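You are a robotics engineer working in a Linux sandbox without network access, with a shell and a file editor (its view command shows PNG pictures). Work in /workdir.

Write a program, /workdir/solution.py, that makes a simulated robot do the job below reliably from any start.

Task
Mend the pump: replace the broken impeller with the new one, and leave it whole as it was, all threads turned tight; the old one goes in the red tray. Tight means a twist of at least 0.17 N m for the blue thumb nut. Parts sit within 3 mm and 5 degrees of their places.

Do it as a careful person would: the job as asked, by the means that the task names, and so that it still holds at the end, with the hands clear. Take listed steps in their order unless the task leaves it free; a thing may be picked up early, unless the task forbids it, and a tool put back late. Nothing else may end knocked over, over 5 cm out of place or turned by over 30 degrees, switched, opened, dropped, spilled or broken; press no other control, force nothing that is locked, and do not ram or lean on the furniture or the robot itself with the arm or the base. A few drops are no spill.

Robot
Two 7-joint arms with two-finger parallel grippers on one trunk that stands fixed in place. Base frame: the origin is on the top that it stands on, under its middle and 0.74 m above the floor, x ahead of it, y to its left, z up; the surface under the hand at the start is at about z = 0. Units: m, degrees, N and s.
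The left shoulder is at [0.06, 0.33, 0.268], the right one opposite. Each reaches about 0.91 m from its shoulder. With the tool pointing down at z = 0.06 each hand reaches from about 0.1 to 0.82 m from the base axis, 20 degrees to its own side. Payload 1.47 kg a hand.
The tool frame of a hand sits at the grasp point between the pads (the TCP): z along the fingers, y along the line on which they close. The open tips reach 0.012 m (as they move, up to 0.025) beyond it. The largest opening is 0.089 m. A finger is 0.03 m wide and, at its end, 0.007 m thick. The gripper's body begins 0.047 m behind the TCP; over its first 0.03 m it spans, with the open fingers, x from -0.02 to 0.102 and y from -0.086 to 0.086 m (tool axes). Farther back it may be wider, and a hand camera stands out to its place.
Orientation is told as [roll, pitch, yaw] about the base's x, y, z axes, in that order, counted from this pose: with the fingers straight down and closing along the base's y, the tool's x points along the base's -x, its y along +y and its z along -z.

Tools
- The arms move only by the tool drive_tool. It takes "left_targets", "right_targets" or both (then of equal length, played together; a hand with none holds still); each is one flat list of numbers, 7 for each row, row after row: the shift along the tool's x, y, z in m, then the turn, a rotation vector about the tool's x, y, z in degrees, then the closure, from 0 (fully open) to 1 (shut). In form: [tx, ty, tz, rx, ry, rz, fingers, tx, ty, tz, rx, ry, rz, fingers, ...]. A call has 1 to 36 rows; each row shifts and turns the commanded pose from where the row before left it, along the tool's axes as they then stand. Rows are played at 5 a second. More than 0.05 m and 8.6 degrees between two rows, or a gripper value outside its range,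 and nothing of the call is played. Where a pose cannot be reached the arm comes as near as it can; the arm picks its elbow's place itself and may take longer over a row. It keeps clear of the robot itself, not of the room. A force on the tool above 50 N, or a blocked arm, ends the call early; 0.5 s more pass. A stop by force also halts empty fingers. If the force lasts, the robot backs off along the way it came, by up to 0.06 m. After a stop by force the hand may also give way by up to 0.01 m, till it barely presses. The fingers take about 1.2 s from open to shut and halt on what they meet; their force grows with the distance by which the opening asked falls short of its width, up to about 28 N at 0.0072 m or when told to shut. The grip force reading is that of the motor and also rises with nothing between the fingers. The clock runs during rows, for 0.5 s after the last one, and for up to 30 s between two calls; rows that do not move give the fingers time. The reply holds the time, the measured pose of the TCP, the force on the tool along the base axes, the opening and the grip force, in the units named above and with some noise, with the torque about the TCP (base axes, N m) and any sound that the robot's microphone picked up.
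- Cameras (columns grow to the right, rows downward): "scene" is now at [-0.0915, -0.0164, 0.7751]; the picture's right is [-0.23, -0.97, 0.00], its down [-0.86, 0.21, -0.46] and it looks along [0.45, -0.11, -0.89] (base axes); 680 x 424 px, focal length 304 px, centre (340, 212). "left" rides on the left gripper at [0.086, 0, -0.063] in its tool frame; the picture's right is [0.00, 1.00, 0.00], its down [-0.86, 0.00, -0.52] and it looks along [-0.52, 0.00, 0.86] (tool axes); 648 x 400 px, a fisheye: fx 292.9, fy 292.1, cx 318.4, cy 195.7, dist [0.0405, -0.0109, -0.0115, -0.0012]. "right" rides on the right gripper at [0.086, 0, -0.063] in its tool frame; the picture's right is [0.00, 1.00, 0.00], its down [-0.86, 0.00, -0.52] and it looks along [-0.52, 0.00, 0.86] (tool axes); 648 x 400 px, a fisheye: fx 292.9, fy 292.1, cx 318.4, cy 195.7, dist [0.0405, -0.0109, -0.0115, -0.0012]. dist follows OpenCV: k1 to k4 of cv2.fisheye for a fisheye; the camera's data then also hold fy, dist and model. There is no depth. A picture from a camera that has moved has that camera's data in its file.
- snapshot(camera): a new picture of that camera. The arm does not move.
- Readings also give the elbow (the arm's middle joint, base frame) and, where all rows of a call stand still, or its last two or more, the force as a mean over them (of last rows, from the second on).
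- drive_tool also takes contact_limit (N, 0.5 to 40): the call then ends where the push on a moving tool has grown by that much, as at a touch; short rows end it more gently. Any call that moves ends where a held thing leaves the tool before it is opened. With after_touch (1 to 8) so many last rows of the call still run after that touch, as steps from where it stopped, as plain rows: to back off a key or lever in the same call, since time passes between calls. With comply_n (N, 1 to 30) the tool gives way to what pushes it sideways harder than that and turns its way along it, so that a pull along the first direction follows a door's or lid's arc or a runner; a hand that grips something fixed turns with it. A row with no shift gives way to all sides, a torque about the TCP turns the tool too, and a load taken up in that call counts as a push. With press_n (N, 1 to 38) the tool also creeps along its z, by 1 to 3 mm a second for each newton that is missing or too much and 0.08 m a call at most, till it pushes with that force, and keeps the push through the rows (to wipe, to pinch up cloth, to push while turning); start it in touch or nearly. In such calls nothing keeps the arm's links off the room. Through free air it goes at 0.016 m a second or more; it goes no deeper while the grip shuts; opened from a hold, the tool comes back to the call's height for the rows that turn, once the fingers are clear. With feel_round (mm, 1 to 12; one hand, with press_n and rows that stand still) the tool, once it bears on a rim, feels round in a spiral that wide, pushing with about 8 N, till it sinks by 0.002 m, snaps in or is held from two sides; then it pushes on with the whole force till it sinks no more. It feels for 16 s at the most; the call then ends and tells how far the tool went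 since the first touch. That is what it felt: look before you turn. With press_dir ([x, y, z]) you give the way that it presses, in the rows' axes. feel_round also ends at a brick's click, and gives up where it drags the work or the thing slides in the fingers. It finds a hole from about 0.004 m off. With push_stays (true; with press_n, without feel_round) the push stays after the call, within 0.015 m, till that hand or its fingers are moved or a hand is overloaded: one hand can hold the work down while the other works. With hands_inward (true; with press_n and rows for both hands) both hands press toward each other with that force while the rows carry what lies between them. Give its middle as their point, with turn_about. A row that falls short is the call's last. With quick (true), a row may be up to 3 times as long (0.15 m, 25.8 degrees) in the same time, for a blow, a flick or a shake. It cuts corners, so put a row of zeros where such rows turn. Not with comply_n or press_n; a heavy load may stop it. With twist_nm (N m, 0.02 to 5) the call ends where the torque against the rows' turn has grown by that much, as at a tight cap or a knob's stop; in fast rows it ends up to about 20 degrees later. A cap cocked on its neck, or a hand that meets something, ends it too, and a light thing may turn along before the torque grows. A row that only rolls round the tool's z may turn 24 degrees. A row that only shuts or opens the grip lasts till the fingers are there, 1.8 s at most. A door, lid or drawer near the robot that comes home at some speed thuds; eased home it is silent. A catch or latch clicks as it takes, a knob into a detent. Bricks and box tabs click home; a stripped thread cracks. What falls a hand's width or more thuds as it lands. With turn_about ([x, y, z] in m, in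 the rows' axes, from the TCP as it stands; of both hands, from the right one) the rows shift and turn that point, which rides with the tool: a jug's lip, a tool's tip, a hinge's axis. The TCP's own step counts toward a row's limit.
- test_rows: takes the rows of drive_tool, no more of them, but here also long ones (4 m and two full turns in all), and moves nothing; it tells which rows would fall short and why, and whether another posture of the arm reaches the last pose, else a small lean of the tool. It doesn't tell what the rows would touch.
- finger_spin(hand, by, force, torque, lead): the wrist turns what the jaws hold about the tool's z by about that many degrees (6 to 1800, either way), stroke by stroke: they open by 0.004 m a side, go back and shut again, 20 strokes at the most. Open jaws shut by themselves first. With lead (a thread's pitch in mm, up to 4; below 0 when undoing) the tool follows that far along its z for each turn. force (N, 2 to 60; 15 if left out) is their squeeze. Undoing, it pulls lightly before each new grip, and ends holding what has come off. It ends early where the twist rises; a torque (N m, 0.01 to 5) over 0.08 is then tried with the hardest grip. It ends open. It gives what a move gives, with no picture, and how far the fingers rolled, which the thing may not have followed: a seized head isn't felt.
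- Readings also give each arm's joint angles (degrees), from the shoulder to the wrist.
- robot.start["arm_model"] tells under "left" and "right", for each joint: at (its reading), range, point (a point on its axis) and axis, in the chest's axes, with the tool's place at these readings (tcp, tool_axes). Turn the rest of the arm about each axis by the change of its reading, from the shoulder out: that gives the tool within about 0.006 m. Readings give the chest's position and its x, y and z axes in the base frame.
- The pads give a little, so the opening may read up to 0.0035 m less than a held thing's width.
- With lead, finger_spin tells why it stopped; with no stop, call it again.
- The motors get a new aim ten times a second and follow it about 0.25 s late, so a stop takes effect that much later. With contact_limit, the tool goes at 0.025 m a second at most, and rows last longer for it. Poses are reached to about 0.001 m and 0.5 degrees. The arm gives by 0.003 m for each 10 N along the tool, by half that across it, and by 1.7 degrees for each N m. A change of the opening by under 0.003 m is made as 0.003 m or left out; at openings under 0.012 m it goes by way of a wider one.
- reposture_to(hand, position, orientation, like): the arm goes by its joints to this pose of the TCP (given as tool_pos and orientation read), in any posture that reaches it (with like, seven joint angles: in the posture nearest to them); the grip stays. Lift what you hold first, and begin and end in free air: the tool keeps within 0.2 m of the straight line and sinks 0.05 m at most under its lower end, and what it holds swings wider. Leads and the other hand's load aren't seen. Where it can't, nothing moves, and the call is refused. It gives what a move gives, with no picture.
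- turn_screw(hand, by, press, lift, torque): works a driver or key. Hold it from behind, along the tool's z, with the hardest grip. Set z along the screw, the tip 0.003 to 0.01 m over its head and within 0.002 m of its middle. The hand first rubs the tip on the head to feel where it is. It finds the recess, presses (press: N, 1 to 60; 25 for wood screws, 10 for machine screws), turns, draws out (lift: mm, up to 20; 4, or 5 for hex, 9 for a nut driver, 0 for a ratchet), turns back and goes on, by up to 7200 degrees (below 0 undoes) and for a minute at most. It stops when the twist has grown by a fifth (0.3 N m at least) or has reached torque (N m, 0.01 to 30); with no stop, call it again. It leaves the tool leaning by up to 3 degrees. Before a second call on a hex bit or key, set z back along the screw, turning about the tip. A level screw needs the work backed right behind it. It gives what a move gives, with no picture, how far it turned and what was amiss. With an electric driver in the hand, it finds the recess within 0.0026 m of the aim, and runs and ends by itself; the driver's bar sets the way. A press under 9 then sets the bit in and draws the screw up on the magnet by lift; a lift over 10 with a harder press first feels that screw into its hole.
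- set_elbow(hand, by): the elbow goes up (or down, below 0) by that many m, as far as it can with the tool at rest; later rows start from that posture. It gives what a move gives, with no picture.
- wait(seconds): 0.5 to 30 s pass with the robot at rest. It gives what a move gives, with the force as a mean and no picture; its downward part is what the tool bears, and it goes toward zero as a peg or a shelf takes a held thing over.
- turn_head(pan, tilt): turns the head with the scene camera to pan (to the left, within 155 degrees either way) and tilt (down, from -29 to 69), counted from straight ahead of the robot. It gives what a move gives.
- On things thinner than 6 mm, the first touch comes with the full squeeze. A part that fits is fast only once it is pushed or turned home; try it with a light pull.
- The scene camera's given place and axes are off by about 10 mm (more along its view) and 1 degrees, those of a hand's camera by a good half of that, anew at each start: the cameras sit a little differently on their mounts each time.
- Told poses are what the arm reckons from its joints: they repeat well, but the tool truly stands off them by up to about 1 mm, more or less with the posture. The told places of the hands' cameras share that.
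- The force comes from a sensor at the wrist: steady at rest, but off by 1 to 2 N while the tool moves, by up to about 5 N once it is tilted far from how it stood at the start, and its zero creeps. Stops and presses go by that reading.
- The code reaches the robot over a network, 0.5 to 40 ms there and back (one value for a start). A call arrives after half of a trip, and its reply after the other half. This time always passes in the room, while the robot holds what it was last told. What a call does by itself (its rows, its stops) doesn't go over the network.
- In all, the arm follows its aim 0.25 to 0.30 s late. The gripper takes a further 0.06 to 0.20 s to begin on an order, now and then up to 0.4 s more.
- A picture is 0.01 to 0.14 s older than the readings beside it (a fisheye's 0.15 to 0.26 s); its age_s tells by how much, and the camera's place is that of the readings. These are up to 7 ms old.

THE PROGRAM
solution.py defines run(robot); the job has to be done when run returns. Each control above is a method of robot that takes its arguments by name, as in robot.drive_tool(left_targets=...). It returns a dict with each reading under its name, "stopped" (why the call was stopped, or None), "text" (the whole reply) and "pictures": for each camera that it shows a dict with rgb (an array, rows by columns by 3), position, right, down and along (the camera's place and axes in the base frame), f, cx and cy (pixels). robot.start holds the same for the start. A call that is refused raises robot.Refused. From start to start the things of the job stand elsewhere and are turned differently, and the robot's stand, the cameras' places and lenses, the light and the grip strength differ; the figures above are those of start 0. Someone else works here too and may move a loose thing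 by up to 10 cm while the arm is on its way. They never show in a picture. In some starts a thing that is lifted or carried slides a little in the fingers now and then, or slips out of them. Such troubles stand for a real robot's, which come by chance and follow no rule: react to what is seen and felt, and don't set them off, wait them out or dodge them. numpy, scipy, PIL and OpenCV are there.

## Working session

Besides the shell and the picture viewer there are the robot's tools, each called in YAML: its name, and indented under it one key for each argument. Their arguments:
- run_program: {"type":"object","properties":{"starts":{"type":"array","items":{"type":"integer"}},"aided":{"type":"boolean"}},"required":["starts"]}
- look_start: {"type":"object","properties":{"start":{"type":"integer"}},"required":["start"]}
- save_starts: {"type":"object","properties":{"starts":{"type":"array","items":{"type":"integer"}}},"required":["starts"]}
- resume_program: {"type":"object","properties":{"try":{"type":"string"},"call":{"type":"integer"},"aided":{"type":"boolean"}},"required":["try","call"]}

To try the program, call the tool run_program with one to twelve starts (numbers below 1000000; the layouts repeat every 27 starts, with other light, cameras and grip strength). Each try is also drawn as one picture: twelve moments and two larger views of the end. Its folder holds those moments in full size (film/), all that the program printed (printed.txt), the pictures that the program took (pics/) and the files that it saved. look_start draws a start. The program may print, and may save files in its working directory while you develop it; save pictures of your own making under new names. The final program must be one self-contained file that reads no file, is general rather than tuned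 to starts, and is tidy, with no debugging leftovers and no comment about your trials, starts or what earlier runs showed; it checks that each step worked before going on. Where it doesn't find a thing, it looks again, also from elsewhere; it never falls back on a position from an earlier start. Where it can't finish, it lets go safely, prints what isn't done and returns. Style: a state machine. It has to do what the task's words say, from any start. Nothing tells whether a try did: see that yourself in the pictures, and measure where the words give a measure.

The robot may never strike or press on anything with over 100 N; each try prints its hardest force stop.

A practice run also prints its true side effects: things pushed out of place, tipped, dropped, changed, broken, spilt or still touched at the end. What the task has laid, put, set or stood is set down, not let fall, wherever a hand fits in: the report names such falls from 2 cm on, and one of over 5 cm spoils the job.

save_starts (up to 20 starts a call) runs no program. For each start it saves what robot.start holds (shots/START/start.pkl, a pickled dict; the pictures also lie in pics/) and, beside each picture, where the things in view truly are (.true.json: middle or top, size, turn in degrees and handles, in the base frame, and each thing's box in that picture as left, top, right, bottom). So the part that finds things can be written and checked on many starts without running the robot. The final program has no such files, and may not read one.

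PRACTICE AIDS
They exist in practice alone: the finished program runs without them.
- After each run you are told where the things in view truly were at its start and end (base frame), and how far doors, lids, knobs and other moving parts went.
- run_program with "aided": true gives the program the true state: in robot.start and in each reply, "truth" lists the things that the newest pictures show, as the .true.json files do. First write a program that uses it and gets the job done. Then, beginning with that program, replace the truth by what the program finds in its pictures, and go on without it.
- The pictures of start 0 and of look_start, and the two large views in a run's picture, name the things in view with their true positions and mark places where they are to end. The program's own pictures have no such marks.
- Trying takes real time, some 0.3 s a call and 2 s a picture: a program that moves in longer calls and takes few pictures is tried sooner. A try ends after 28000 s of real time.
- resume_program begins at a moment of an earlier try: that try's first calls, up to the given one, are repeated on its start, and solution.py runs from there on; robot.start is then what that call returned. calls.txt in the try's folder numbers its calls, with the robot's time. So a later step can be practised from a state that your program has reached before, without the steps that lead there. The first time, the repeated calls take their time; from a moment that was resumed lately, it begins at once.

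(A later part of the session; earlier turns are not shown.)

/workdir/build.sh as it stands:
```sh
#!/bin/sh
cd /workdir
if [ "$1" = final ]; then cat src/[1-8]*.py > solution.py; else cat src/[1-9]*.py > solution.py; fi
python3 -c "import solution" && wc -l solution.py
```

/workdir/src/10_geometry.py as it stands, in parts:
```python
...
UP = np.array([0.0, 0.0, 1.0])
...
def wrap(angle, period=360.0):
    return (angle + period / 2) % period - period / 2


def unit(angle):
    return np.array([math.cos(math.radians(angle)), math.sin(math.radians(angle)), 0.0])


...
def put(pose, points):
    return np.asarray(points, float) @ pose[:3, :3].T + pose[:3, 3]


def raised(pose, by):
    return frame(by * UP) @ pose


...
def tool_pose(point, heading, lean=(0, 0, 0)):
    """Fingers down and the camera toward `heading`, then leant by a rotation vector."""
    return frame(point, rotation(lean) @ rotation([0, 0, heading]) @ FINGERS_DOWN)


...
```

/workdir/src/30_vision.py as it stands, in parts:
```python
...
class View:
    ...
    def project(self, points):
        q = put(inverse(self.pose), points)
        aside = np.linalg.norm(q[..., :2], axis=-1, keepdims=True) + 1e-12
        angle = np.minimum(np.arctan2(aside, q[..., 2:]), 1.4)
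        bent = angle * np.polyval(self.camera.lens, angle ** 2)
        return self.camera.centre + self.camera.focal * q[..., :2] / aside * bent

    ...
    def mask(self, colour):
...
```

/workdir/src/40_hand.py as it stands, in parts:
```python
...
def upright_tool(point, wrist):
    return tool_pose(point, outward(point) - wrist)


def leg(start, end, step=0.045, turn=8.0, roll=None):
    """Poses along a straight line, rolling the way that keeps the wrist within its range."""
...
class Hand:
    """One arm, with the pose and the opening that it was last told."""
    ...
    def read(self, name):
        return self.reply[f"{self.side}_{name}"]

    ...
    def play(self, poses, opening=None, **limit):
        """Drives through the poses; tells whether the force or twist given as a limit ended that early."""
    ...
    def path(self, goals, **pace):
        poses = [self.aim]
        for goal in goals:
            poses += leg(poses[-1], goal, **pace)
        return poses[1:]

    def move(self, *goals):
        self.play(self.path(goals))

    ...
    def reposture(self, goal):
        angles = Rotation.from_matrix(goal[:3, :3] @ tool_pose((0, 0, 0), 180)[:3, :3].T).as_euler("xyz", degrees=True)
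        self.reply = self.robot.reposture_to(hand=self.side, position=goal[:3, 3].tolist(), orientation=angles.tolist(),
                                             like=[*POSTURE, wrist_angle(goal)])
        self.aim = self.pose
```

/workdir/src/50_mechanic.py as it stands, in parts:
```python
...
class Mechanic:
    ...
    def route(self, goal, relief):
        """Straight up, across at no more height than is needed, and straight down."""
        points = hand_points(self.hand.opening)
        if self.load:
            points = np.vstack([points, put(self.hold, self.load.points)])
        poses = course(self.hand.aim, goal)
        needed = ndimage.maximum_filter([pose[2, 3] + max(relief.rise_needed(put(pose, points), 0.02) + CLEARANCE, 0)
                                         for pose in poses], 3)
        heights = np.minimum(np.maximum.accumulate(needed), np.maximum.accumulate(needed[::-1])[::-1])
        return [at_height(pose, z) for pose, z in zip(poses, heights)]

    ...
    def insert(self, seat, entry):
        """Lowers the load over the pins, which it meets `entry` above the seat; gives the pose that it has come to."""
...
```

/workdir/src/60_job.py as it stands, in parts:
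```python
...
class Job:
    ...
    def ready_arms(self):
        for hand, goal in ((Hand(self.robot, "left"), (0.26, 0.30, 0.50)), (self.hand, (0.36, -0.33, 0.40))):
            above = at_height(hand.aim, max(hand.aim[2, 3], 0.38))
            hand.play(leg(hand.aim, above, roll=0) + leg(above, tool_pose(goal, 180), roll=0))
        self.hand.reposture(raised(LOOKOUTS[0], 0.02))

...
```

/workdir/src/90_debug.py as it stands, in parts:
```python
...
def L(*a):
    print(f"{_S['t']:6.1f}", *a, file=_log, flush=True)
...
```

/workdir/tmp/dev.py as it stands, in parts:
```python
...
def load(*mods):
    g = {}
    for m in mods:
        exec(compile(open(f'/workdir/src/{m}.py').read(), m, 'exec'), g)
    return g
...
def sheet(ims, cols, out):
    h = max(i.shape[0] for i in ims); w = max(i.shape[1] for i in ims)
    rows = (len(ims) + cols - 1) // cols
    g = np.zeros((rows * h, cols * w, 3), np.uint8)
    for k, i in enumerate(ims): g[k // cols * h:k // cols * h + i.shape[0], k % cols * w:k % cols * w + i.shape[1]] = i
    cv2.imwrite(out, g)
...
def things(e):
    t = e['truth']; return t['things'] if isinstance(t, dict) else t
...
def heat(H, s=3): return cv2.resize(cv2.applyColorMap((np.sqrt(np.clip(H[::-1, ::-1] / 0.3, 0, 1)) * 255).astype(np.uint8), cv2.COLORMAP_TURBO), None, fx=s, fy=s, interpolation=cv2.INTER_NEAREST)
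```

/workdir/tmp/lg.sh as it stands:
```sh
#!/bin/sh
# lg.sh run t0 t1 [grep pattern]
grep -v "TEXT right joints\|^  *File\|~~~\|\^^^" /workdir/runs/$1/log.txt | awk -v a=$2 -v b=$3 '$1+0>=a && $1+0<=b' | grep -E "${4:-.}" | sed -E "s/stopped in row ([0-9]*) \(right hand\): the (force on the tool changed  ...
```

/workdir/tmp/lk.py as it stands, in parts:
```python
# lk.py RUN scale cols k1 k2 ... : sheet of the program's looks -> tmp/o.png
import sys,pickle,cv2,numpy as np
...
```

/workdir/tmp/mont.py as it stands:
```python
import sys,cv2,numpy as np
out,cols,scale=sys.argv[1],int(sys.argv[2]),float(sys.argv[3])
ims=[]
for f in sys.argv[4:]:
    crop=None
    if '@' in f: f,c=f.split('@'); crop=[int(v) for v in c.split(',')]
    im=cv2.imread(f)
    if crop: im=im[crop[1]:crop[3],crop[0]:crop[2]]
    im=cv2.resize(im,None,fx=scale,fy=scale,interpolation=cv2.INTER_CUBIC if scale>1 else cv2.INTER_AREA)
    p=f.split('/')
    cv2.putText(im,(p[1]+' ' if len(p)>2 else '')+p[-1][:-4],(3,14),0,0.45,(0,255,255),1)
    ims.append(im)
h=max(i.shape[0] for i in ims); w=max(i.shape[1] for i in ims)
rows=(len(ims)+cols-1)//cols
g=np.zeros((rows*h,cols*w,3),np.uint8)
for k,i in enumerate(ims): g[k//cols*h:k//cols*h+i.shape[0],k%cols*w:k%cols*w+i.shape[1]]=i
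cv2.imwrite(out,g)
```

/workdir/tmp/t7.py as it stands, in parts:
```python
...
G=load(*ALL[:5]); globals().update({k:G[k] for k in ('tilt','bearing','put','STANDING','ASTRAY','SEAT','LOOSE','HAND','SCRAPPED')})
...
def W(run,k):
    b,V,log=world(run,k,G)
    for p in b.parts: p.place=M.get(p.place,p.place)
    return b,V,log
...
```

```bash
cd /workdir && python3 - <<'EOF'
import pickle
log=pickle.load(open('runs/026_start115/log.pkl','rb')); last=None
for k,e in enumerate(log):
    t=e['truth']; t=t['things'] if isinstance(t,dict) else t
    c=[(o['centre'],o['yaw']) for o in t if o['name']=='pump leaflet' and 'centre' in o]
    if c and c!=last: print(k,e['t'],c); last=c
EOF
tmp/lg.sh 026_start115 380 442 "#" | sed -E 's/F \[.*gap/gap/' | cut -c1-120
```

```text
0 10.5 [([0.538, -0.084, 0.133], -27.0)]
45 732.1 [([0.537, -0.088, 0.133], -26.0)]
 382.6 #189 d10 {c3.5} [292.4,145.2,60.6] [-0.1,0.1,-105.3] gap 0.0335 J [-20,13,-20] STOP10 as was asked; the commanded
 383.6 #190 d1 [292.4,145.2,60.5] [-0.1,0.1,-104.8] gap 0.0455 J [-20,13,-20] 
 384.3 #191 d1 [292.0,144.2,95.4] [-0.1,0.2,-104.8] gap 0.0455 J [-20,10,-18] 
 387.5 #195 d1 [292.5,144.5,95.6] [-0.1,0.1,-104.8] gap 0.0317 J [-20,10,-19] 
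 390.3 #196 d11 [148.2,-63.4,145.8] [0.1,0.0,-75.1] gap 0.0317 J [-15,-11,-24] 
 392.3 #197 d7 {c5.0} [148.1,-63.9,115.7] [0.1,-0.1,-75.2] gap 0.0317 J [-16,-11,-25] 
 394.2 #198 d1 [148.1,-64.0,115.7] [0.1,-0.1,-75.2] gap 0.0156 J [-16,-11,-25] 
 396.1 #199 d6 {c12} [148.4,-63.8,136.9] [0.1,-0.1,-75.2] gap 0.0156 J [-17,-12,-24] 
 401.8 #201 d18 [403.9,-425.1,85.1] [0.1,-0.3,-135.0] gap 0.0156 J [-72,-29,-39] 
 402.8 #202 set_e 0 {'hand': 'right','by': 0.3} [403.4,-424.7,85.0] [0.0,-0.3,-134.9] gap 0.0156 J [-67,-24,-42] 
 407.7 #205 d17 {c3.5} [403.6,-423.8,45.5] [0.1,0.2,-135.0] gap 0.0151 J [-85,5,-64] STOP16 as was asked; the commanded 
 408.9 #206 d1 [403.5,-423.8,45.4] [0.1,0.2,-135.0] gap 0.0276 J [-85,5,-64] 
 409.8 #207 d1 [403.7,-423.9,81.4] [0.0,0.1,-135.1] gap 0.0276 J [-109,26,-80] 
 412.3 #211 d1 [403.6,-423.9,81.0] [-0.1,0.0,-135.1] gap 0.0577 J [-109,26,-79] 
 414.7 #213 d8 [355.0,-255.0,79.5] [0.1,0.0,-165.0] gap 0.0577 J [-108,52,-39] 
 416.0 #214 set_e 0 {'hand': 'right','by': 0.3} [355.3,-255.1,79.6] [0.0,0.0,-165.0] gap 0.0577 J [-138,23,-18] 
 420.2 #217 d11 [354.2,-253.9,79.2] [0.0,0.1,-99.4] gap 0.0577 J [-134,26,-85] 
 421.2 #218 set_e 0 {'hand': 'right','by': 0.3} [354.0,-253.9,79.0] [0.0,0.1,-99.4] gap 0.0577 J [-145,18,-80] 
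 423.6 #221 d1 [354.2,-253.8,79.2] [0.0,0.1,-99.4] gap 0.0577 J [-145,18,-80] 
 426.2 #222 d10 {c5.0} [354.9,-253.7,29.3] [0.0,0.1,-99.4] gap 0.0577 J [-130,14,-76] 
 428.9 #225 d1 [355.0,-253.9,29.5] [0.0,0.1,-99.4] gap 0.0421 J [-130,14,-76] 
 429.9 #226 d2 {c12} [355.0,-253.9,37.0] [0.1,0.1,-99.4] gap 0.0421 J [-131,17,-78] 
 433.2 #228 d13 [147.8,-63.7,137.6] [0.0,0.1,-45.0] gap 0.0421 J [-115,66,-118] 
 434.2 #229 set_e 0 {'hand': 'right','by': 0.3} [147.7,-64.0,137.6] [0.0,0.0,-45.0] gap 0.0421 J [-115,65,-117] 
 436.4 #232 d1 [148.3,-63.7,130.6] [0.0,0.5,-45.0] gap 0.0421 J [-114,66,-118] 
 440.2 #233 d15 {c4} [148.5,-63.6,103.4] [0.0,0.5,-45.1] gap 0.0421 J [-109,72,-118] STOP15 as was asked; the commanded 
 441.4 #234 d1 [148.5,-63.6,103.4] [0.0,0.5,-45.1] gap 0.0541 J [-109,72,-118] 
```

```bash
cd /workdir && tmp/lg.sh 026_start115 690 733 | sed -E 's/F (\[[^]]*\]).*gap/\1 gap/' | grep -v TEXT | cut -c1-125; ls runs/026_start115/film | tr '\n' ' '; python3 - <<'EOF'
import pickle,numpy as np
d=pickle.load(open('/workdir/shots/0/start.pkl','rb'))
m=d['arm_model']['right']; print(m.keys() if isinstance(m,dict) else type(m))
print(str(m)[:1500])
EOF
```

```text
 692.2 #433 d13 {t0.1} [157.8,-11.3,134.7] [0.2,-0.1,108.9] [-0.1,-0.3,0.9] gap 0.0247 J [27,13,134] 
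 696.0 #434 d14 [157.5,-11.7,135.2] [0.2,-0.1,37.2] [-0.3,-0.2,-0.3] gap 0.0341 J [-17,-8,-138] 
 697.8 #435 d1 [157.4,-11.5,135.3] [0.3,-0.1,37.2] [-0.5,0.3,0.4] gap 0.0247 J [-17,-8,-138] 
 702.2 #436 d13 {t0.1} [157.6,-11.6,134.5] [-0.1,0.0,109.1] [-0.8,-1.7,1.7] gap 0.0247 J [27,12,134] 
 706.0 #437 d14 [157.2,-11.6,134.4] [0.0,0.0,37.5] [-0.6,-0.3,0.1] gap 0.0335 J [-18,-8,-138] 
 707.9 #438 d1 [157.2,-11.8,134.2] [0.0,0.0,37.5] [0.0,0.4,0.0] gap 0.0244 J [-18,-8,-138] 
 711.5 #439 d13 {t0.1} [158.0,-11.8,133.4] [0.1,0.1,109.2] [-0.1,0.5,-0.2] gap 0.0244 J [28,13,134] 
 715.1 #440 d14 [157.2,-11.8,134.9] [0.0,0.0,37.5] [-0.4,0.2,-0.5] gap 0.0335 J [-19,-8,-138] 
 717.1 #441 d1 [157.2,-11.7,135.1] [0.1,0.0,37.5] [-0.6,0.3,-0.5] gap 0.0247 J [-18,-8,-138] 
 719.6 #442 d13 {t0.1} [158.0,-11.0,134.5] [0.1,0.1,-106.6] [0.1,1.5,-0.4] gap 0.0247 J [4,2,-2] STOP8 grew by the amount ask
 719.6 run_down True height 0.4 sweep -144 144
 720.8 #443 d1 [158.0,-11.0,134.5] [0.1,0.1,-106.6] [-0.1,-0.1,-0.2] gap 0.0395 J [4,2,-2] 
 721.6 #444 d1 [158.0,-11.3,169.7] [0.0,0.1,-106.6] [-0.4,0.0,-0.5] gap 0.0395 J [4,2,-2] 
 721.6 next_state -> PLACE_NUT call 444
 721.6 choose [252.9,42.1,27.2] w-6 lean[0.0,-0.0]
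 722.8 #446 d1 [158.0,-11.2,169.5] [0.1,0.1,-106.6] [-0.5,-0.1,-0.2] gap 0.0395 J [4,2,-2] 
 722.8 choose [252.9,42.1,77.2] w63 lean[0.0,-0.0]
 726.0 #448 d12 [253.5,41.8,77.2] [0.1,-0.2,179.8] [-0.3,-0.3,0.1] gap 0.0395 J [8,-1,63] 
 727.0 look 44 [253.2,41.7,77.4] w63 lean[-0.1,0.2]
 727.0 recognise nut n1 0.91 [253.0,42.6,0.0] yaw103.9 tilt0.0 err[-1.0,0.6,-0.5] tt0 ty7
 731.1 #451 d16 [252.8,42.3,77.0] [0.2,-0.2,-106.4] [-0.2,0.2,-0.4] gap 0.0395 J [13,-2,-9] 
 732.1 look 45 [252.7,42.3,77.0] w-11 lean[-0.2,-0.1]
 732.1 recognise nut n2 0.90 [253.4,42.6,0.6] yaw103.9 tilt0.0 err[-0.6,0.6,0.1] tt0 ty7
00_0s.png 01_38s.png 02_75s.png 03_112s.png 04_169s.png 05_212s.png 06_297s.png 07_374s.png 08_516s.png 09_712s.png 10_793s.png 11_894s.png dict_keys(['at', 'range', 'point', 'axis', 'slides', 'tcp', 'tool_axes'])
{'at': [74.21, -41.86, -42.84, 126.73, -27.06, 86.93, -138.86], 'range': [[-175.0, 175.0], [-116.0, 118.0], [-175.0, 175.0], [-3.0, 181.0], [-175.0, 175.0], [-95.0, 178.0], [-175.0, 175.0]], 'point': [[0.06, -0.33, 0.0], [0.06, -0.33, 0.0], [0.0068, -0.5181, 0.2183], [0.049, -0.5003, 0.2439], [0.3325, -0.2994, 0.2947], [0.3325, -0.2994, 0.2947], [0.3898, -0.2494, 0.1977]], 'axis': [[0.0, 0.0, 1.0], [-0.9623, 0.2721, 0.0], [-0.1816, -0.6421, 0.7448], [-0.5678, 0.6868, 0.4537], [0.7521, 0.6569, -0.0532], [-0.6579, 0.7531, -0.0007], [0.0007, -0.0003, -1.0]], 'slides': [False, False, False, False, False, False, False], 'tcp': [0.3899, -0.2494, 0.0479], 'tool_axes': [[-1.0, 0.0, -0.0007], [0.0, 1.0, -0.0003], [0.0007, -0.0003, -1.0]]}
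```

```bash
cd /workdir && cat > tmp/t9.py <<'EOF'
import sys; sys.path.insert(0,'tmp')
from t7 import *
run='026_start115'; b,V,log=W(run,44)
t=things(log[44]); lf=[o for o in t if o['name']=='pump leaflet'][0]; print({k:v for k,v in lf.items() if k!='box'})
def px(p,s=4):
    c=(np.asarray(p)[...,:2]-G['CORNER'])/G['CELL']; return np.stack([(230-c[...,1])*s,(160-c[...,0])*s],-1).astype(int)
ims=[]
for k in (12,44):
    im=heat(log[k]['clutter'].astype(float),4)
    P=G['frame'](lf['centre'])@G['spin'](lf['yaw']); sx,sy=lf['size'][:2]
    cv2.polylines(im,[px(put(P,[(sx/2*a,sy/2*c,0) for a,c in ((1,1),(1,-1),(-1,-1),(-1,1))]))],True,(255,255,255),1)
    for j in (44,45):
        for q in px(put(log[j]['tool'],G['hand_points'](0.04))): cv2.circle(im,tuple(int(v) for v in q),0,(255,255,255))
    ims.append(im[0:400,80:640])
ims+= [cv2.resize(np.asarray(log[k]['pic']['rgb'])[...,::-1].astype(np.uint8),(560,346)) for k in (44,45)]
sheet(ims,2,'tmp/o.png')
EOF
python3 tmp/t9.py
```

```text
{'name': 'pump leaflet', 'centre': [0.538, -0.084, 0.133], 'size': [0.42, 0.193, 0.265], 'yaw': -27.0, 'tilt': 0, 'foot_top_z': [0.0, 0.265]}
```

View /workdir/tmp/o.png

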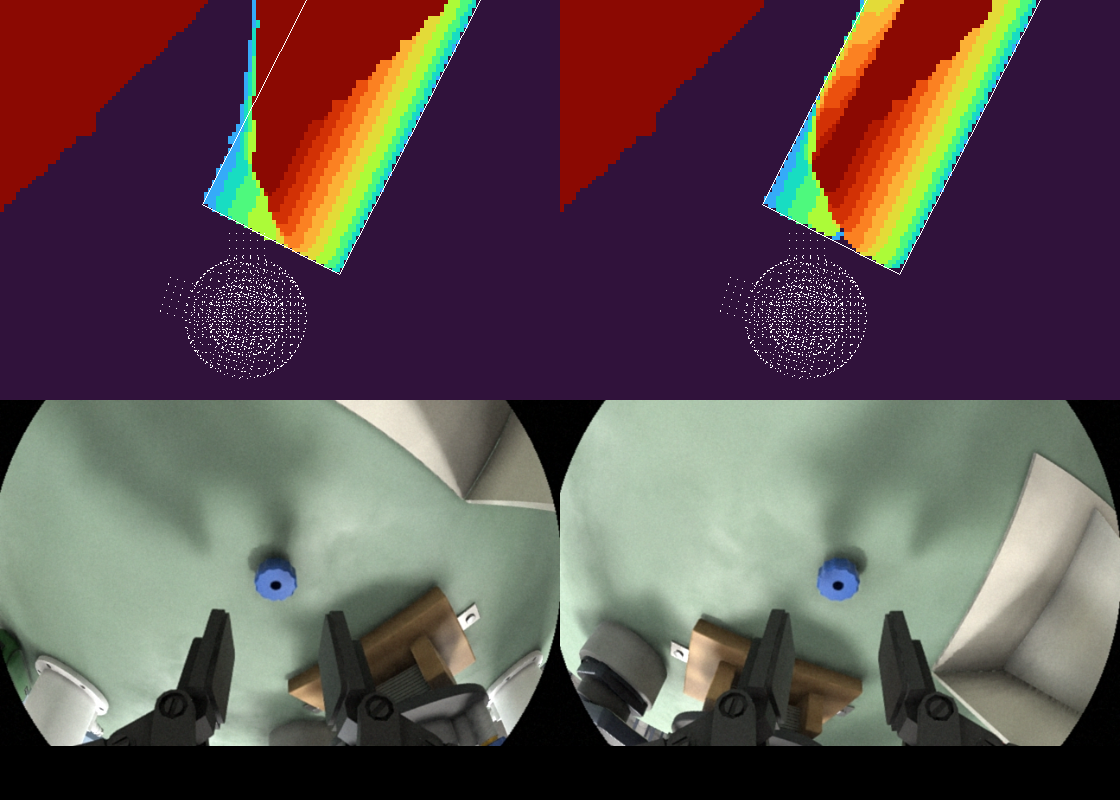

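```bash
cd /workdir && cat > tmp/t9.py <<'EOF'
import sys; sys.path.insert(0,'tmp')
from t7 import *
run='026_start115'; b,V,log=W(run,44)
p=np.array([0.385,0.04,0]); ims=[]
for k in range(12):
    H=G['carve'](np.full(G['CELLS'],0.29),[V[k]]); h=H[G['cells'](p)]; print(k,h,np.round(V[k].eye,2),end='; ')
    if h<0.2 and len(ims)<4:
        v=V[k]; im=np.asarray(log[k]['pic']['rgb'])[...,::-1].astype(np.uint8).copy(); m=v.mask('table'); im[m]=im[m]*0.6+np.array([0,0,100])
        for z in (0,0.05,0.11,0.2): cv2.circle(im,tuple(int(a) for a in v.project(p+z*G['UP'])),2,(0,255,255),-1)
        ims.append(cv2.resize(im,None,fx=0.8,fy=0.8))
sheet(ims,2,'tmp/o.png')
EOF
python3 tmp/t9.py
```

```text
0 0.29 [ 0.44 -0.38  0.42]; 1 0.29 [ 0.44 -0.14  0.42]; 2 0.29 [0.36 0.11 0.42]; 3 0.29 [0.17 0.01 0.4 ]; 4 0.05 [ 0.07 -0.12  0.26]; 5 0.11 [0.13 0.03 0.23]; 6 0.29 [0.12 0.03 0.26]; 7 0.29 [ 0.22 -0.    0.23]; 8 0.29 [0.22 0.   0.23]; 9 0.29 [ 0.17 -0.15  0.26]; 10 0.29 [ 0.23 -0.1   0.23]; 11 0.29 [ 0.25 -0.07  0.1 ]; 
```

View /workdir/tmp/o.png

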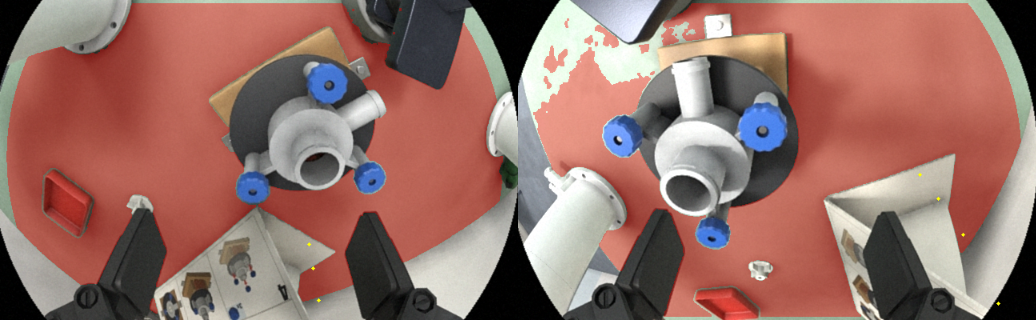

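```bash
cd /workdir && for s in 108 110 121; do t=$(grep '!!' runs/026_start$s/log.txt | head -1 | awk '{print int($1)}'); tmp/lg.sh 026_start$s $((t-12)) $((t+32)) "recognise nut n[12]|locate"; done; cat > src/95_exp.py <<'EOF'
def _experiment(job, state):
    job.ready_arms()
    robot = job.robot.r
    left, right = Hand(robot, 'left'), job.hand
    left.reply = robot.wait(seconds=0.5); left.aim = left.pose
    right.move(upright_tool((0.28, -0.08, 0.34), 0))
    right.reposture(right.aim)
    for name, goal, heading, opening in [('A', (0.26, 0.30, 0.50), 180, 0.089), ('A shut', (0.26, 0.30, 0.50), 180, 0.0), ('F', (0.25, 0.33, 0.65), 180, 0.089), ('G', (0.2, 0.37, 0.7), 180, 0.089)]:
        left.play(leg(left.aim, tool_pose(goal, heading), roll=0), opening)
        out = [name, left.read('joint angles'), left.read('elbow')]
        for z in (0.03, 0.14, 0.25):
            row = []
            for x in (0.167, 0.27):
                best = 0
                for y in (0.08, 0.13, 0.17, 0.21, 0.25):
                    tools = [upright_tool((x, y, z), w) for w in range(-144, 145, 48)]
                    rows, _ = right.rows(right.path([raised(tools[3], 0.05), tools[3], *tools], step=0.15, turn=45))
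                    text = robot.test_rows(**rows)['text']
                    if 'every row is in reach' not in text:
                        best = (best, re.findall(r'row \d+: ([^;]*)', text)[0][-14:]); break
                    best = y
                row.append(best)
            out.append((z, row))
        L(*out)
    for pan, tl in ((60, 10), (120, 10)):
        robot.turn_head(pan=pan, tilt=tl); robot.snapshot(camera='scene')
EOF
./build.sh
```

```text
 456.2 recognise nut n1 0.00 [256.7,-96.2,-0.0] yaw-176.5 tilt0.0 err[-50.3,64.8,-0.5] tt0 ty-30
 478.0 locate nut n2 0.89 [287.1,197.5,-0.0] yaw-9.9 tilt0.0 err[-0.9,0.5,-0.5] tt0 ty-80
 711.7 recognise nut n1 0.94 [222.6,128.1,0.2] yaw23.9 tilt0.0 err[-0.4,0.1,-0.3] tt0 ty-77
 715.8 recognise nut n2 0.92 [222.6,128.1,0.2] yaw23.9 tilt0.0 err[-0.4,0.1,-0.3] tt0 ty-77
 720.6 recognise nut n1 0.00 [222.2,127.4,0.4] yaw23.9 tilt0.0 err[-63.8,49.4,-0.1] tt0 ty-85
 744.2 locate nut n2 0.85 [286.4,77.9,0.1] yaw-0.0 tilt0.0 err[0.4,-0.1,-0.4] tt0 ty-85
 750.6 recognise nut n1 0.90 [286.1,77.7,-0.0] yaw-0.0 tilt0.0 err[0.1,-0.3,-0.5] tt0 ty-85
 483.3 recognise nut n1 0.91 [212.0,-47.1,0.1] yaw177.7 tilt0.0 err[-0.0,-0.1,-0.4] tt0 ty-37
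 487.2 recognise nut n2 0.90 [211.9,-46.9,0.3] yaw177.7 tilt0.0 err[-0.1,0.1,-0.2] tt0 ty-37
 492.2 recognise nut n1 0.00 [211.7,-47.1,0.4] yaw177.7 tilt0.0 err[-65.3,-14.1,-0.1] tt0 ty-77
 515.0 locate nut n2 0.83 [124.4,-4.4,-0.0] yaw-10.0 tilt0.0 err[-0.6,-0.4,-0.5] tt0 ty-42
1637 solution.py
```

run_program:
  starts: [114,115]
  aided: true

```text
start 114: the program ran to its end; ended at 22 s after 81 calls; force stops 0; side effects: none; picture: runs/027_start114/film.png
truly, at the start (base frame, m): new impeller middle [0.122, 0.14, 0.012], turned 32.0 degrees; pump housing middle [0.21, 0.103, 0.103], turned -90.0 degrees; blue thumb nut middle [0.21, 0.047, 0.113], turned -90.0 degrees; blue thumb nut middle [0.253, 0.13, 0.113], turned -90.0 degrees; blue thumb nut middle [0.167, 0.13, 0.113], turned -90.0 degrees; red tray inside top [0.205, -0.203, 0.004], turned -168.0 degrees; pump leaflet middle [0.462, -0.132, 0.133], turned -86.0 degrees; pencil case middle [0.536, 0.525, 0.03], turned -83.0 degrees
truly, at the end (base frame, m): new impeller middle [0.122, 0.14, 0.012], turned 32.0 degrees; pump housing middle [0.21, 0.103, 0.103], turned -90.0 degrees; blue thumb nut middle [0.21, 0.047, 0.113], turned -90.0 degrees; blue thumb nut middle [0.253, 0.13, 0.113], turned -90.0 degrees; blue thumb nut middle [0.167, 0.13, 0.113], turned -90.0 degrees; broken impeller middle [0.21, 0.1, 0.086], turned -90.0 degrees; red tray inside top [0.205, -0.203, 0.004], turned -168.0 degrees; pump leaflet middle [0.462, -0.132, 0.133], turned -86.0 degrees; red tray middle [0.205, -0.203, 0.013], turned -168.0 degrees
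EXC at 14.8 solution.py", line 848, in play
    raise Trouble(stopped)
<run_path>.Trouble: the arm falls short of its aim

end 14.8

start 115: the program ran to its end; ended at 24 s after 93 calls; force stops 0; side effects: none; picture: runs/027_start115/film.png
truly, at the start (base frame, m): new impeller middle [0.355, -0.254, 0.012], turned 81.0 degrees; pump housing middle [0.147, -0.062, 0.103], turned -45.0 degrees; blue thumb nut middle [0.186, -0.101, 0.113], turned -45.0 degrees; blue thumb nut middle [0.158, -0.011, 0.113], turned -45.0 degrees; blue thumb nut middle [0.096, -0.073, 0.113], turned -45.0 degrees; broken impeller middle [0.148, -0.064, 0.086], turned -45.0 degrees; red tray inside top [0.403, -0.424, 0.004], turned -27.0 degrees; pump leaflet middle [0.538, -0.084, 0.133], turned -27.0 degrees; red tray middle [0.403, -0.424, 0.013], turned -27.0 degrees
truly, at the end (base frame, m): new impeller middle [0.355, -0.254, 0.012], turned 81.0 degrees; pump housing middle [0.147, -0.062, 0.103], turned -45.0 degrees; blue thumb nut middle [0.186, -0.101, 0.113], turned -45.0 degrees; blue thumb nut middle [0.158, -0.011, 0.113], turned -45.0 degrees; blue thumb nut middle [0.096, -0.073, 0.113], turned -45.0 degrees; broken impeller middle [0.148, -0.064, 0.086], turned -45.0 degrees; red tray inside top [0.403, -0.424, 0.004], turned -27.0 degrees; pump leaflet middle [0.538, -0.084, 0.133], turned -27.0 degrees
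EXC at 14.3 solution.py", line 848, in play
    raise Trouble(stopped)
<run_path>.Trouble: the arm falls short of its aim

end 14.3
```

```bash
cd /workdir && cat runs/027_start114/log.txt | cut -c1-420; ls runs/027_start115/pics; python3 tmp/mont.py tmp/o.png 2 0.7 runs/027_start11[45]/pics/*scene.png
```

```text
   2.0    #1 drive 0  [462.8, -3.2, 353.7] [0.1, 0.0, 0.0] F [-0.1, -0.1, 0.0] Tz 0.0 gap 0.0887 J [12, -2, -140]  
   5.2    #2 drive 9  [360.0, -329.6, 400.2] [0.0, -0.1, 0.0] F [-0.1, 0.2, -0.2] Tz 0.0 gap 0.0887 J [-11, -6, -173]  
  10.2    #3 repos 0 {'hand': 'right'} [359.6, -380.3, 380.5] [-0.2, 0.1, -179.8] F [-0.1, -0.1, -0.1] Tz 0.0 gap 0.0887 J [-21, -12, 4]  
  14.0    #4 drive 7  [281.7, -80.0, 338.3] [0.0, 0.0, -131.6] F [0.0, -0.1, -0.4] Tz 0.0 gap 0.0887 J [3, 2, -2]  
  14.8    #5 repos 0 {'hand': 'right'} [280.5, -80.5, 339.6] [0.0, 0.0, -131.6] F [-0.1, -0.1, -0.1] Tz 0.01 gap 0.0887 J [3, 2, -1]  
  14.8 A [-40.5, -45.3, 18.1, 102.6, 14.8, 120.3, 160.0] [-0.0609, 0.2052, 0.51] (0.03, [(0.17, ' the other arm'), 0.25]) (0.14, [(0.13, ' the other arm'), 0.25]) (0.25, [(0.08, ' the other arm'), (0.17, ' the other arm')])
  14.8 A shut [-40.5, -45.3, 18.1, 102.7, 14.8, 120.3, 160.0] [-0.0609, 0.2052, 0.51] (0.03, [(0.17, ' the other arm'), 0.25]) (0.14, [(0.13, ' the other arm'), 0.25]) (0.25, [(0.08, ' the other arm'), (0.21, ' the other arm')])
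  14.8 F [-43.7, -12.7, 23.6, 42.6, 9.9, 148.5, 167.8] [0.0622, 0.3029, 0.5638] (0.03, [(0.17, ' the other arm'), 0.25]) (0.14, [(0.13, ' the other arm'), 0.25]) (0.25, [(0.08, ' the other arm'), (0.21, ' the other arm')])
  14.8 Traceback (most recent call last):
  File "solution.py", line 1607, in run
    globals().get('_experiment', lambda job, state: job.run(state))(job, state)
    ~~~~~~~~~~~~~~~~~~~~~~~~~~~~~~~~~~~~~~~~~~~~~~~~~~~~~~~~~~~~~~~^^^^^^^^^^^^
  File "solution.py", line 1620, in _experiment
    left.play(leg(left.aim, tool_pose(goal, heading), roll=0), opening)
    ~~~~~~~~~^^^^^^^^^^^^^^^^^^^^^^^^^^^^^^^^^^^^^^^^^^^^^^^^^^^^^^^^^^
  File "solution.py", line 848, in play
    raise Trouble(stopped)
<run_path>.Trouble: the arm falls short of its aim

000_left.json
000_left.png
000_right.json
000_right.png
000_scene.json
000_scene.png
```

```bash
cd /workdir && cat > src/95_exp.py <<'EOF'
def _experiment(job, state):
    job.ready_arms()
    robot = job.robot.r
    left, right = Hand(robot, 'left'), job.hand
    right.move(upright_tool((0.28, -0.08, 0.34), 0))
    right.reposture(right.aim)
    for b, r, z in [(-30, .22, .55), (-9, .22, .55), (15, .2, .55), (60, .2, .55), (100, .2, .55), (140, .2, .55)]:
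        p = LEFT_SHOULDER + r * unit(b) + z * UP
        try: left.reply = robot.reposture_to(hand='left', position=p.tolist(), orientation=[0, 0, wrap(b + 180)], like=[-b, -30, 0, 70, 0, 130, 0])
        except robot.Refused as e: L(b, e); continue
        out = [b, left.read('joint angles'), left.read('elbow')]
        for z in (0.03, 0.14, 0.25):
            row = []
            for x in (0.12, 0.167, 0.27):
                best = 0
                for y in (0.08, 0.13, 0.15, 0.17, 0.19, 0.21, 0.25):
                    tools = [upright_tool((x, y, z), w) for w in range(-144, 145, 48)]
                    rows, _ = right.rows(right.path([raised(tools[3], 0.05), tools[3], *tools], step=0.15, turn=45))
                    text = robot.test_rows(**rows)['text']
                    if 'every row is in reach' not in text:
                        if 'other arm' not in text: best = (best, re.findall(r'row \d+: ([^;]*)', text)[0][-14:])
                        break
                    best = y
                row.append(best)
            out.append((z, row))
        L(*out)
EOF
./build.sh
```

```text
1637 solution.py
```

run_program:
  starts: [114]
  aided: true

```text
start 114: the program ran to its end; ended at 33 s after 258 calls; force stops 0; side effects: none; picture: runs/028_start114/film.png
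truly, at the start (base frame, m): new impeller middle [0.122, 0.14, 0.012], turned 32.0 degrees; pump housing middle [0.21, 0.103, 0.103], turned -90.0 degrees; blue thumb nut middle [0.21, 0.047, 0.113], turned -90.0 degrees; blue thumb nut middle [0.253, 0.13, 0.113], turned -90.0 degrees; blue thumb nut middle [0.167, 0.13, 0.113], turned -90.0 degrees; red tray inside top [0.205, -0.203, 0.004], turned -168.0 degrees; pump leaflet middle [0.462, -0.132, 0.133], turned -86.0 degrees; pencil case middle [0.536, 0.525, 0.03], turned -83.0 degrees
truly, at the end (base frame, m): new impeller middle [0.122, 0.14, 0.012], turned 32.0 degrees; pump housing middle [0.21, 0.103, 0.103], turned -90.0 degrees; blue thumb nut middle [0.21, 0.047, 0.113], turned -90.0 degrees; blue thumb nut middle [0.253, 0.13, 0.113], turned -90.0 degrees; blue thumb nut middle [0.167, 0.13, 0.113], turned -90.0 degrees; broken impeller middle [0.21, 0.1, 0.086], turned -90.0 degrees; red tray inside top [0.205, -0.203, 0.004], turned -168.0 degrees; pump leaflet middle [0.462, -0.132, 0.133], turned -86.0 degrees; red tray middle [0.205, -0.203, 0.013], turned -168.0 degrees
end 13.3
```

```bash
cd /workdir && grep -v '#' runs/028_start114/log.txt | cut -c1-330
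```

```text
  13.3 -30 [29.5, -30.4, 0.1, 87.9, 0.3, 122.5, -0.3] [-0.0299, 0.381, 0.5471] (0.03, [(0.15, "e robot's body"), (0.19, "e robot's body"), 0.25]) (0.14, [0.13, 0.19, 0.25]) (0.25, [0.17, 0.17, 0.13])
  13.3 -9 [8.7, -30.4, 0.1, 87.9, 0.0, 122.5, -0.1] [-0.0421, 0.3449, 0.5469] (0.03, [(0.15, "e robot's body"), (0.19, "e robot's body"), 0.25]) (0.14, [0.08, 0.15, 0.25]) (0.25, [0.08, 0.19, 0.19])
  13.3 15 [-14.2, -33.3, -0.6, 89.4, 0.0, 124.0, 0.3] [-0.0539, 0.3019, 0.542] (0.03, [0.15, 0.19, 0.25]) (0.14, [0.08, 0.08, 0.25]) (0.25, [0.08, 0.08, 0.25])
  13.3 60 [-57.7, -33.3, -1.1, 89.5, -0.4, 123.9, 1.0] [-0.0039, 0.231, 0.542] (0.03, [0.15, 0.17, 0.25]) (0.14, [0.08, 0.13, 0.21]) (0.25, [0, 0.08, 0.21])
  13.3 100 [-100.6, -33.3, 0.0, 89.4, 0.3, 123.9, -0.4] [0.0818, 0.215, 0.542] (0.03, [(0.15, "e robot's body"), 0.17, 0.25]) (0.14, [0.08, 0.13, 0.25]) (0.25, [0.08, 0.08, 0.15])
  13.3 140 [-134.6, -33.4, -2.2, 89.5, -1.5, 123.9, 2.8] [0.141, 0.2452, 0.5409] (0.03, [(0.15, "e robot's body"), (0.19, "e robot's body"), 0.25]) (0.14, [0.15, 0.17, 0.25]) (0.25, [0.08, 0.13, 0.19])
```

```bash
cd /workdir && python3 - <<'EOF'
import pickle,numpy as np
for s in list(range(0,40,2)):
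    d=pickle.load(open(f'/workdir/shots/{s}/start.pkl','rb'))
    print(s,np.round(d['left_tool_pos'],2),round(d['left_orientation'][2]),np.round(d['left_joint angles']).astype(int), np.round(d['right_tool_pos'],2),round(d['right_joint angles'][6]))
EOF
```

```text
0 [0.38 0.09 0.32] 0 [  48  -16  -10  117   -3   78 -141] [ 0.39 -0.25  0.32] -139
2 [0.36 0.14 0.34] 0 [  54  -25  -18  122   -8   82 -141] [ 0.4  -0.23  0.33] -139
4 [0.35 0.31 0.39] 0 [  40  -39  -22  120  -14   97 -158] [0.46 0.   0.35] -139
6 [0.31 0.24 0.41] 0 [  58  -42  -21  119  -14  101 -141] [ 0.39 -0.03  0.31] -138
8 [ 0.32 -0.04  0.42] 0 [  48   -2    7   88    0   94 -125] [ 0.32 -0.38  0.4 ] 149
10 [ 0.46 -0.01  0.34] 0 [  31   10   10   86   -2   83 -138] [ 0.42 -0.44  0.31] 148
12 [ 0.39 -0.07  0.33] 0 [  41    7   10   92   -1   81 -128] [ 0.34 -0.49  0.38] 140
14 [0.32 0.23 0.39] 0 [  63  -42  -24  122  -16   97 -138] [ 0.37 -0.13  0.32] -140
16 [0.3  0.26 0.41] 0 [  65  -48  -24  121  -18  105 -136] [ 0.52 -0.09  0.36] -149
18 [ 0.46 -0.02  0.33] 0 [  29   12   14   86   -3   83 -137] [ 0.42 -0.44  0.41] 153
20 [ 0.39 -0.01  0.4 ] 0 [  41    1    5   87    0   92 -134] [ 0.4  -0.46  0.37] 148
22 [ 0.32 -0.03  0.4 ] 0 [  50   -5    3   95    0   90 -126] [ 0.34 -0.31  0.37] -143
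24 [0.36 0.15 0.4 ] 0 [  66  -25  -25  109  -10   93 -138] [ 0.34 -0.19  0.36] -138
26 [0.34 0.19 0.42] 0 [  63  -33  -24  112  -13   98 -139] [ 0.37 -0.14  0.31] -138
28 [0.38 0.11 0.4 ] 0 [  50  -17  -12  106   -4   91 -142] [ 0.34 -0.19  0.36] -138
30 [ 0.32 -0.03  0.39] 0 [  45   -5    9   95    1   90 -126] [ 0.35 -0.4   0.4 ] 148
32 [ 0.46 -0.01  0.35] 0 [  28   10   14   86   -2   84 -138] [ 0.39 -0.5   0.34] 142
34 [ 0.32 -0.03  0.37] 0 [  44   -6    9  101    1   85 -126] [ 0.32 -0.49  0.42] 139
36 [ 0.32 -0.05  0.42] 0 [  56   -1    0   87    0   94 -124] [ 0.35 -0.45  0.34] 145
38 [0.37 0.28 0.38] 0 [  71  -45  -37  119  -25   99 -141] [ 0.39 -0.06  0.32] -141
```

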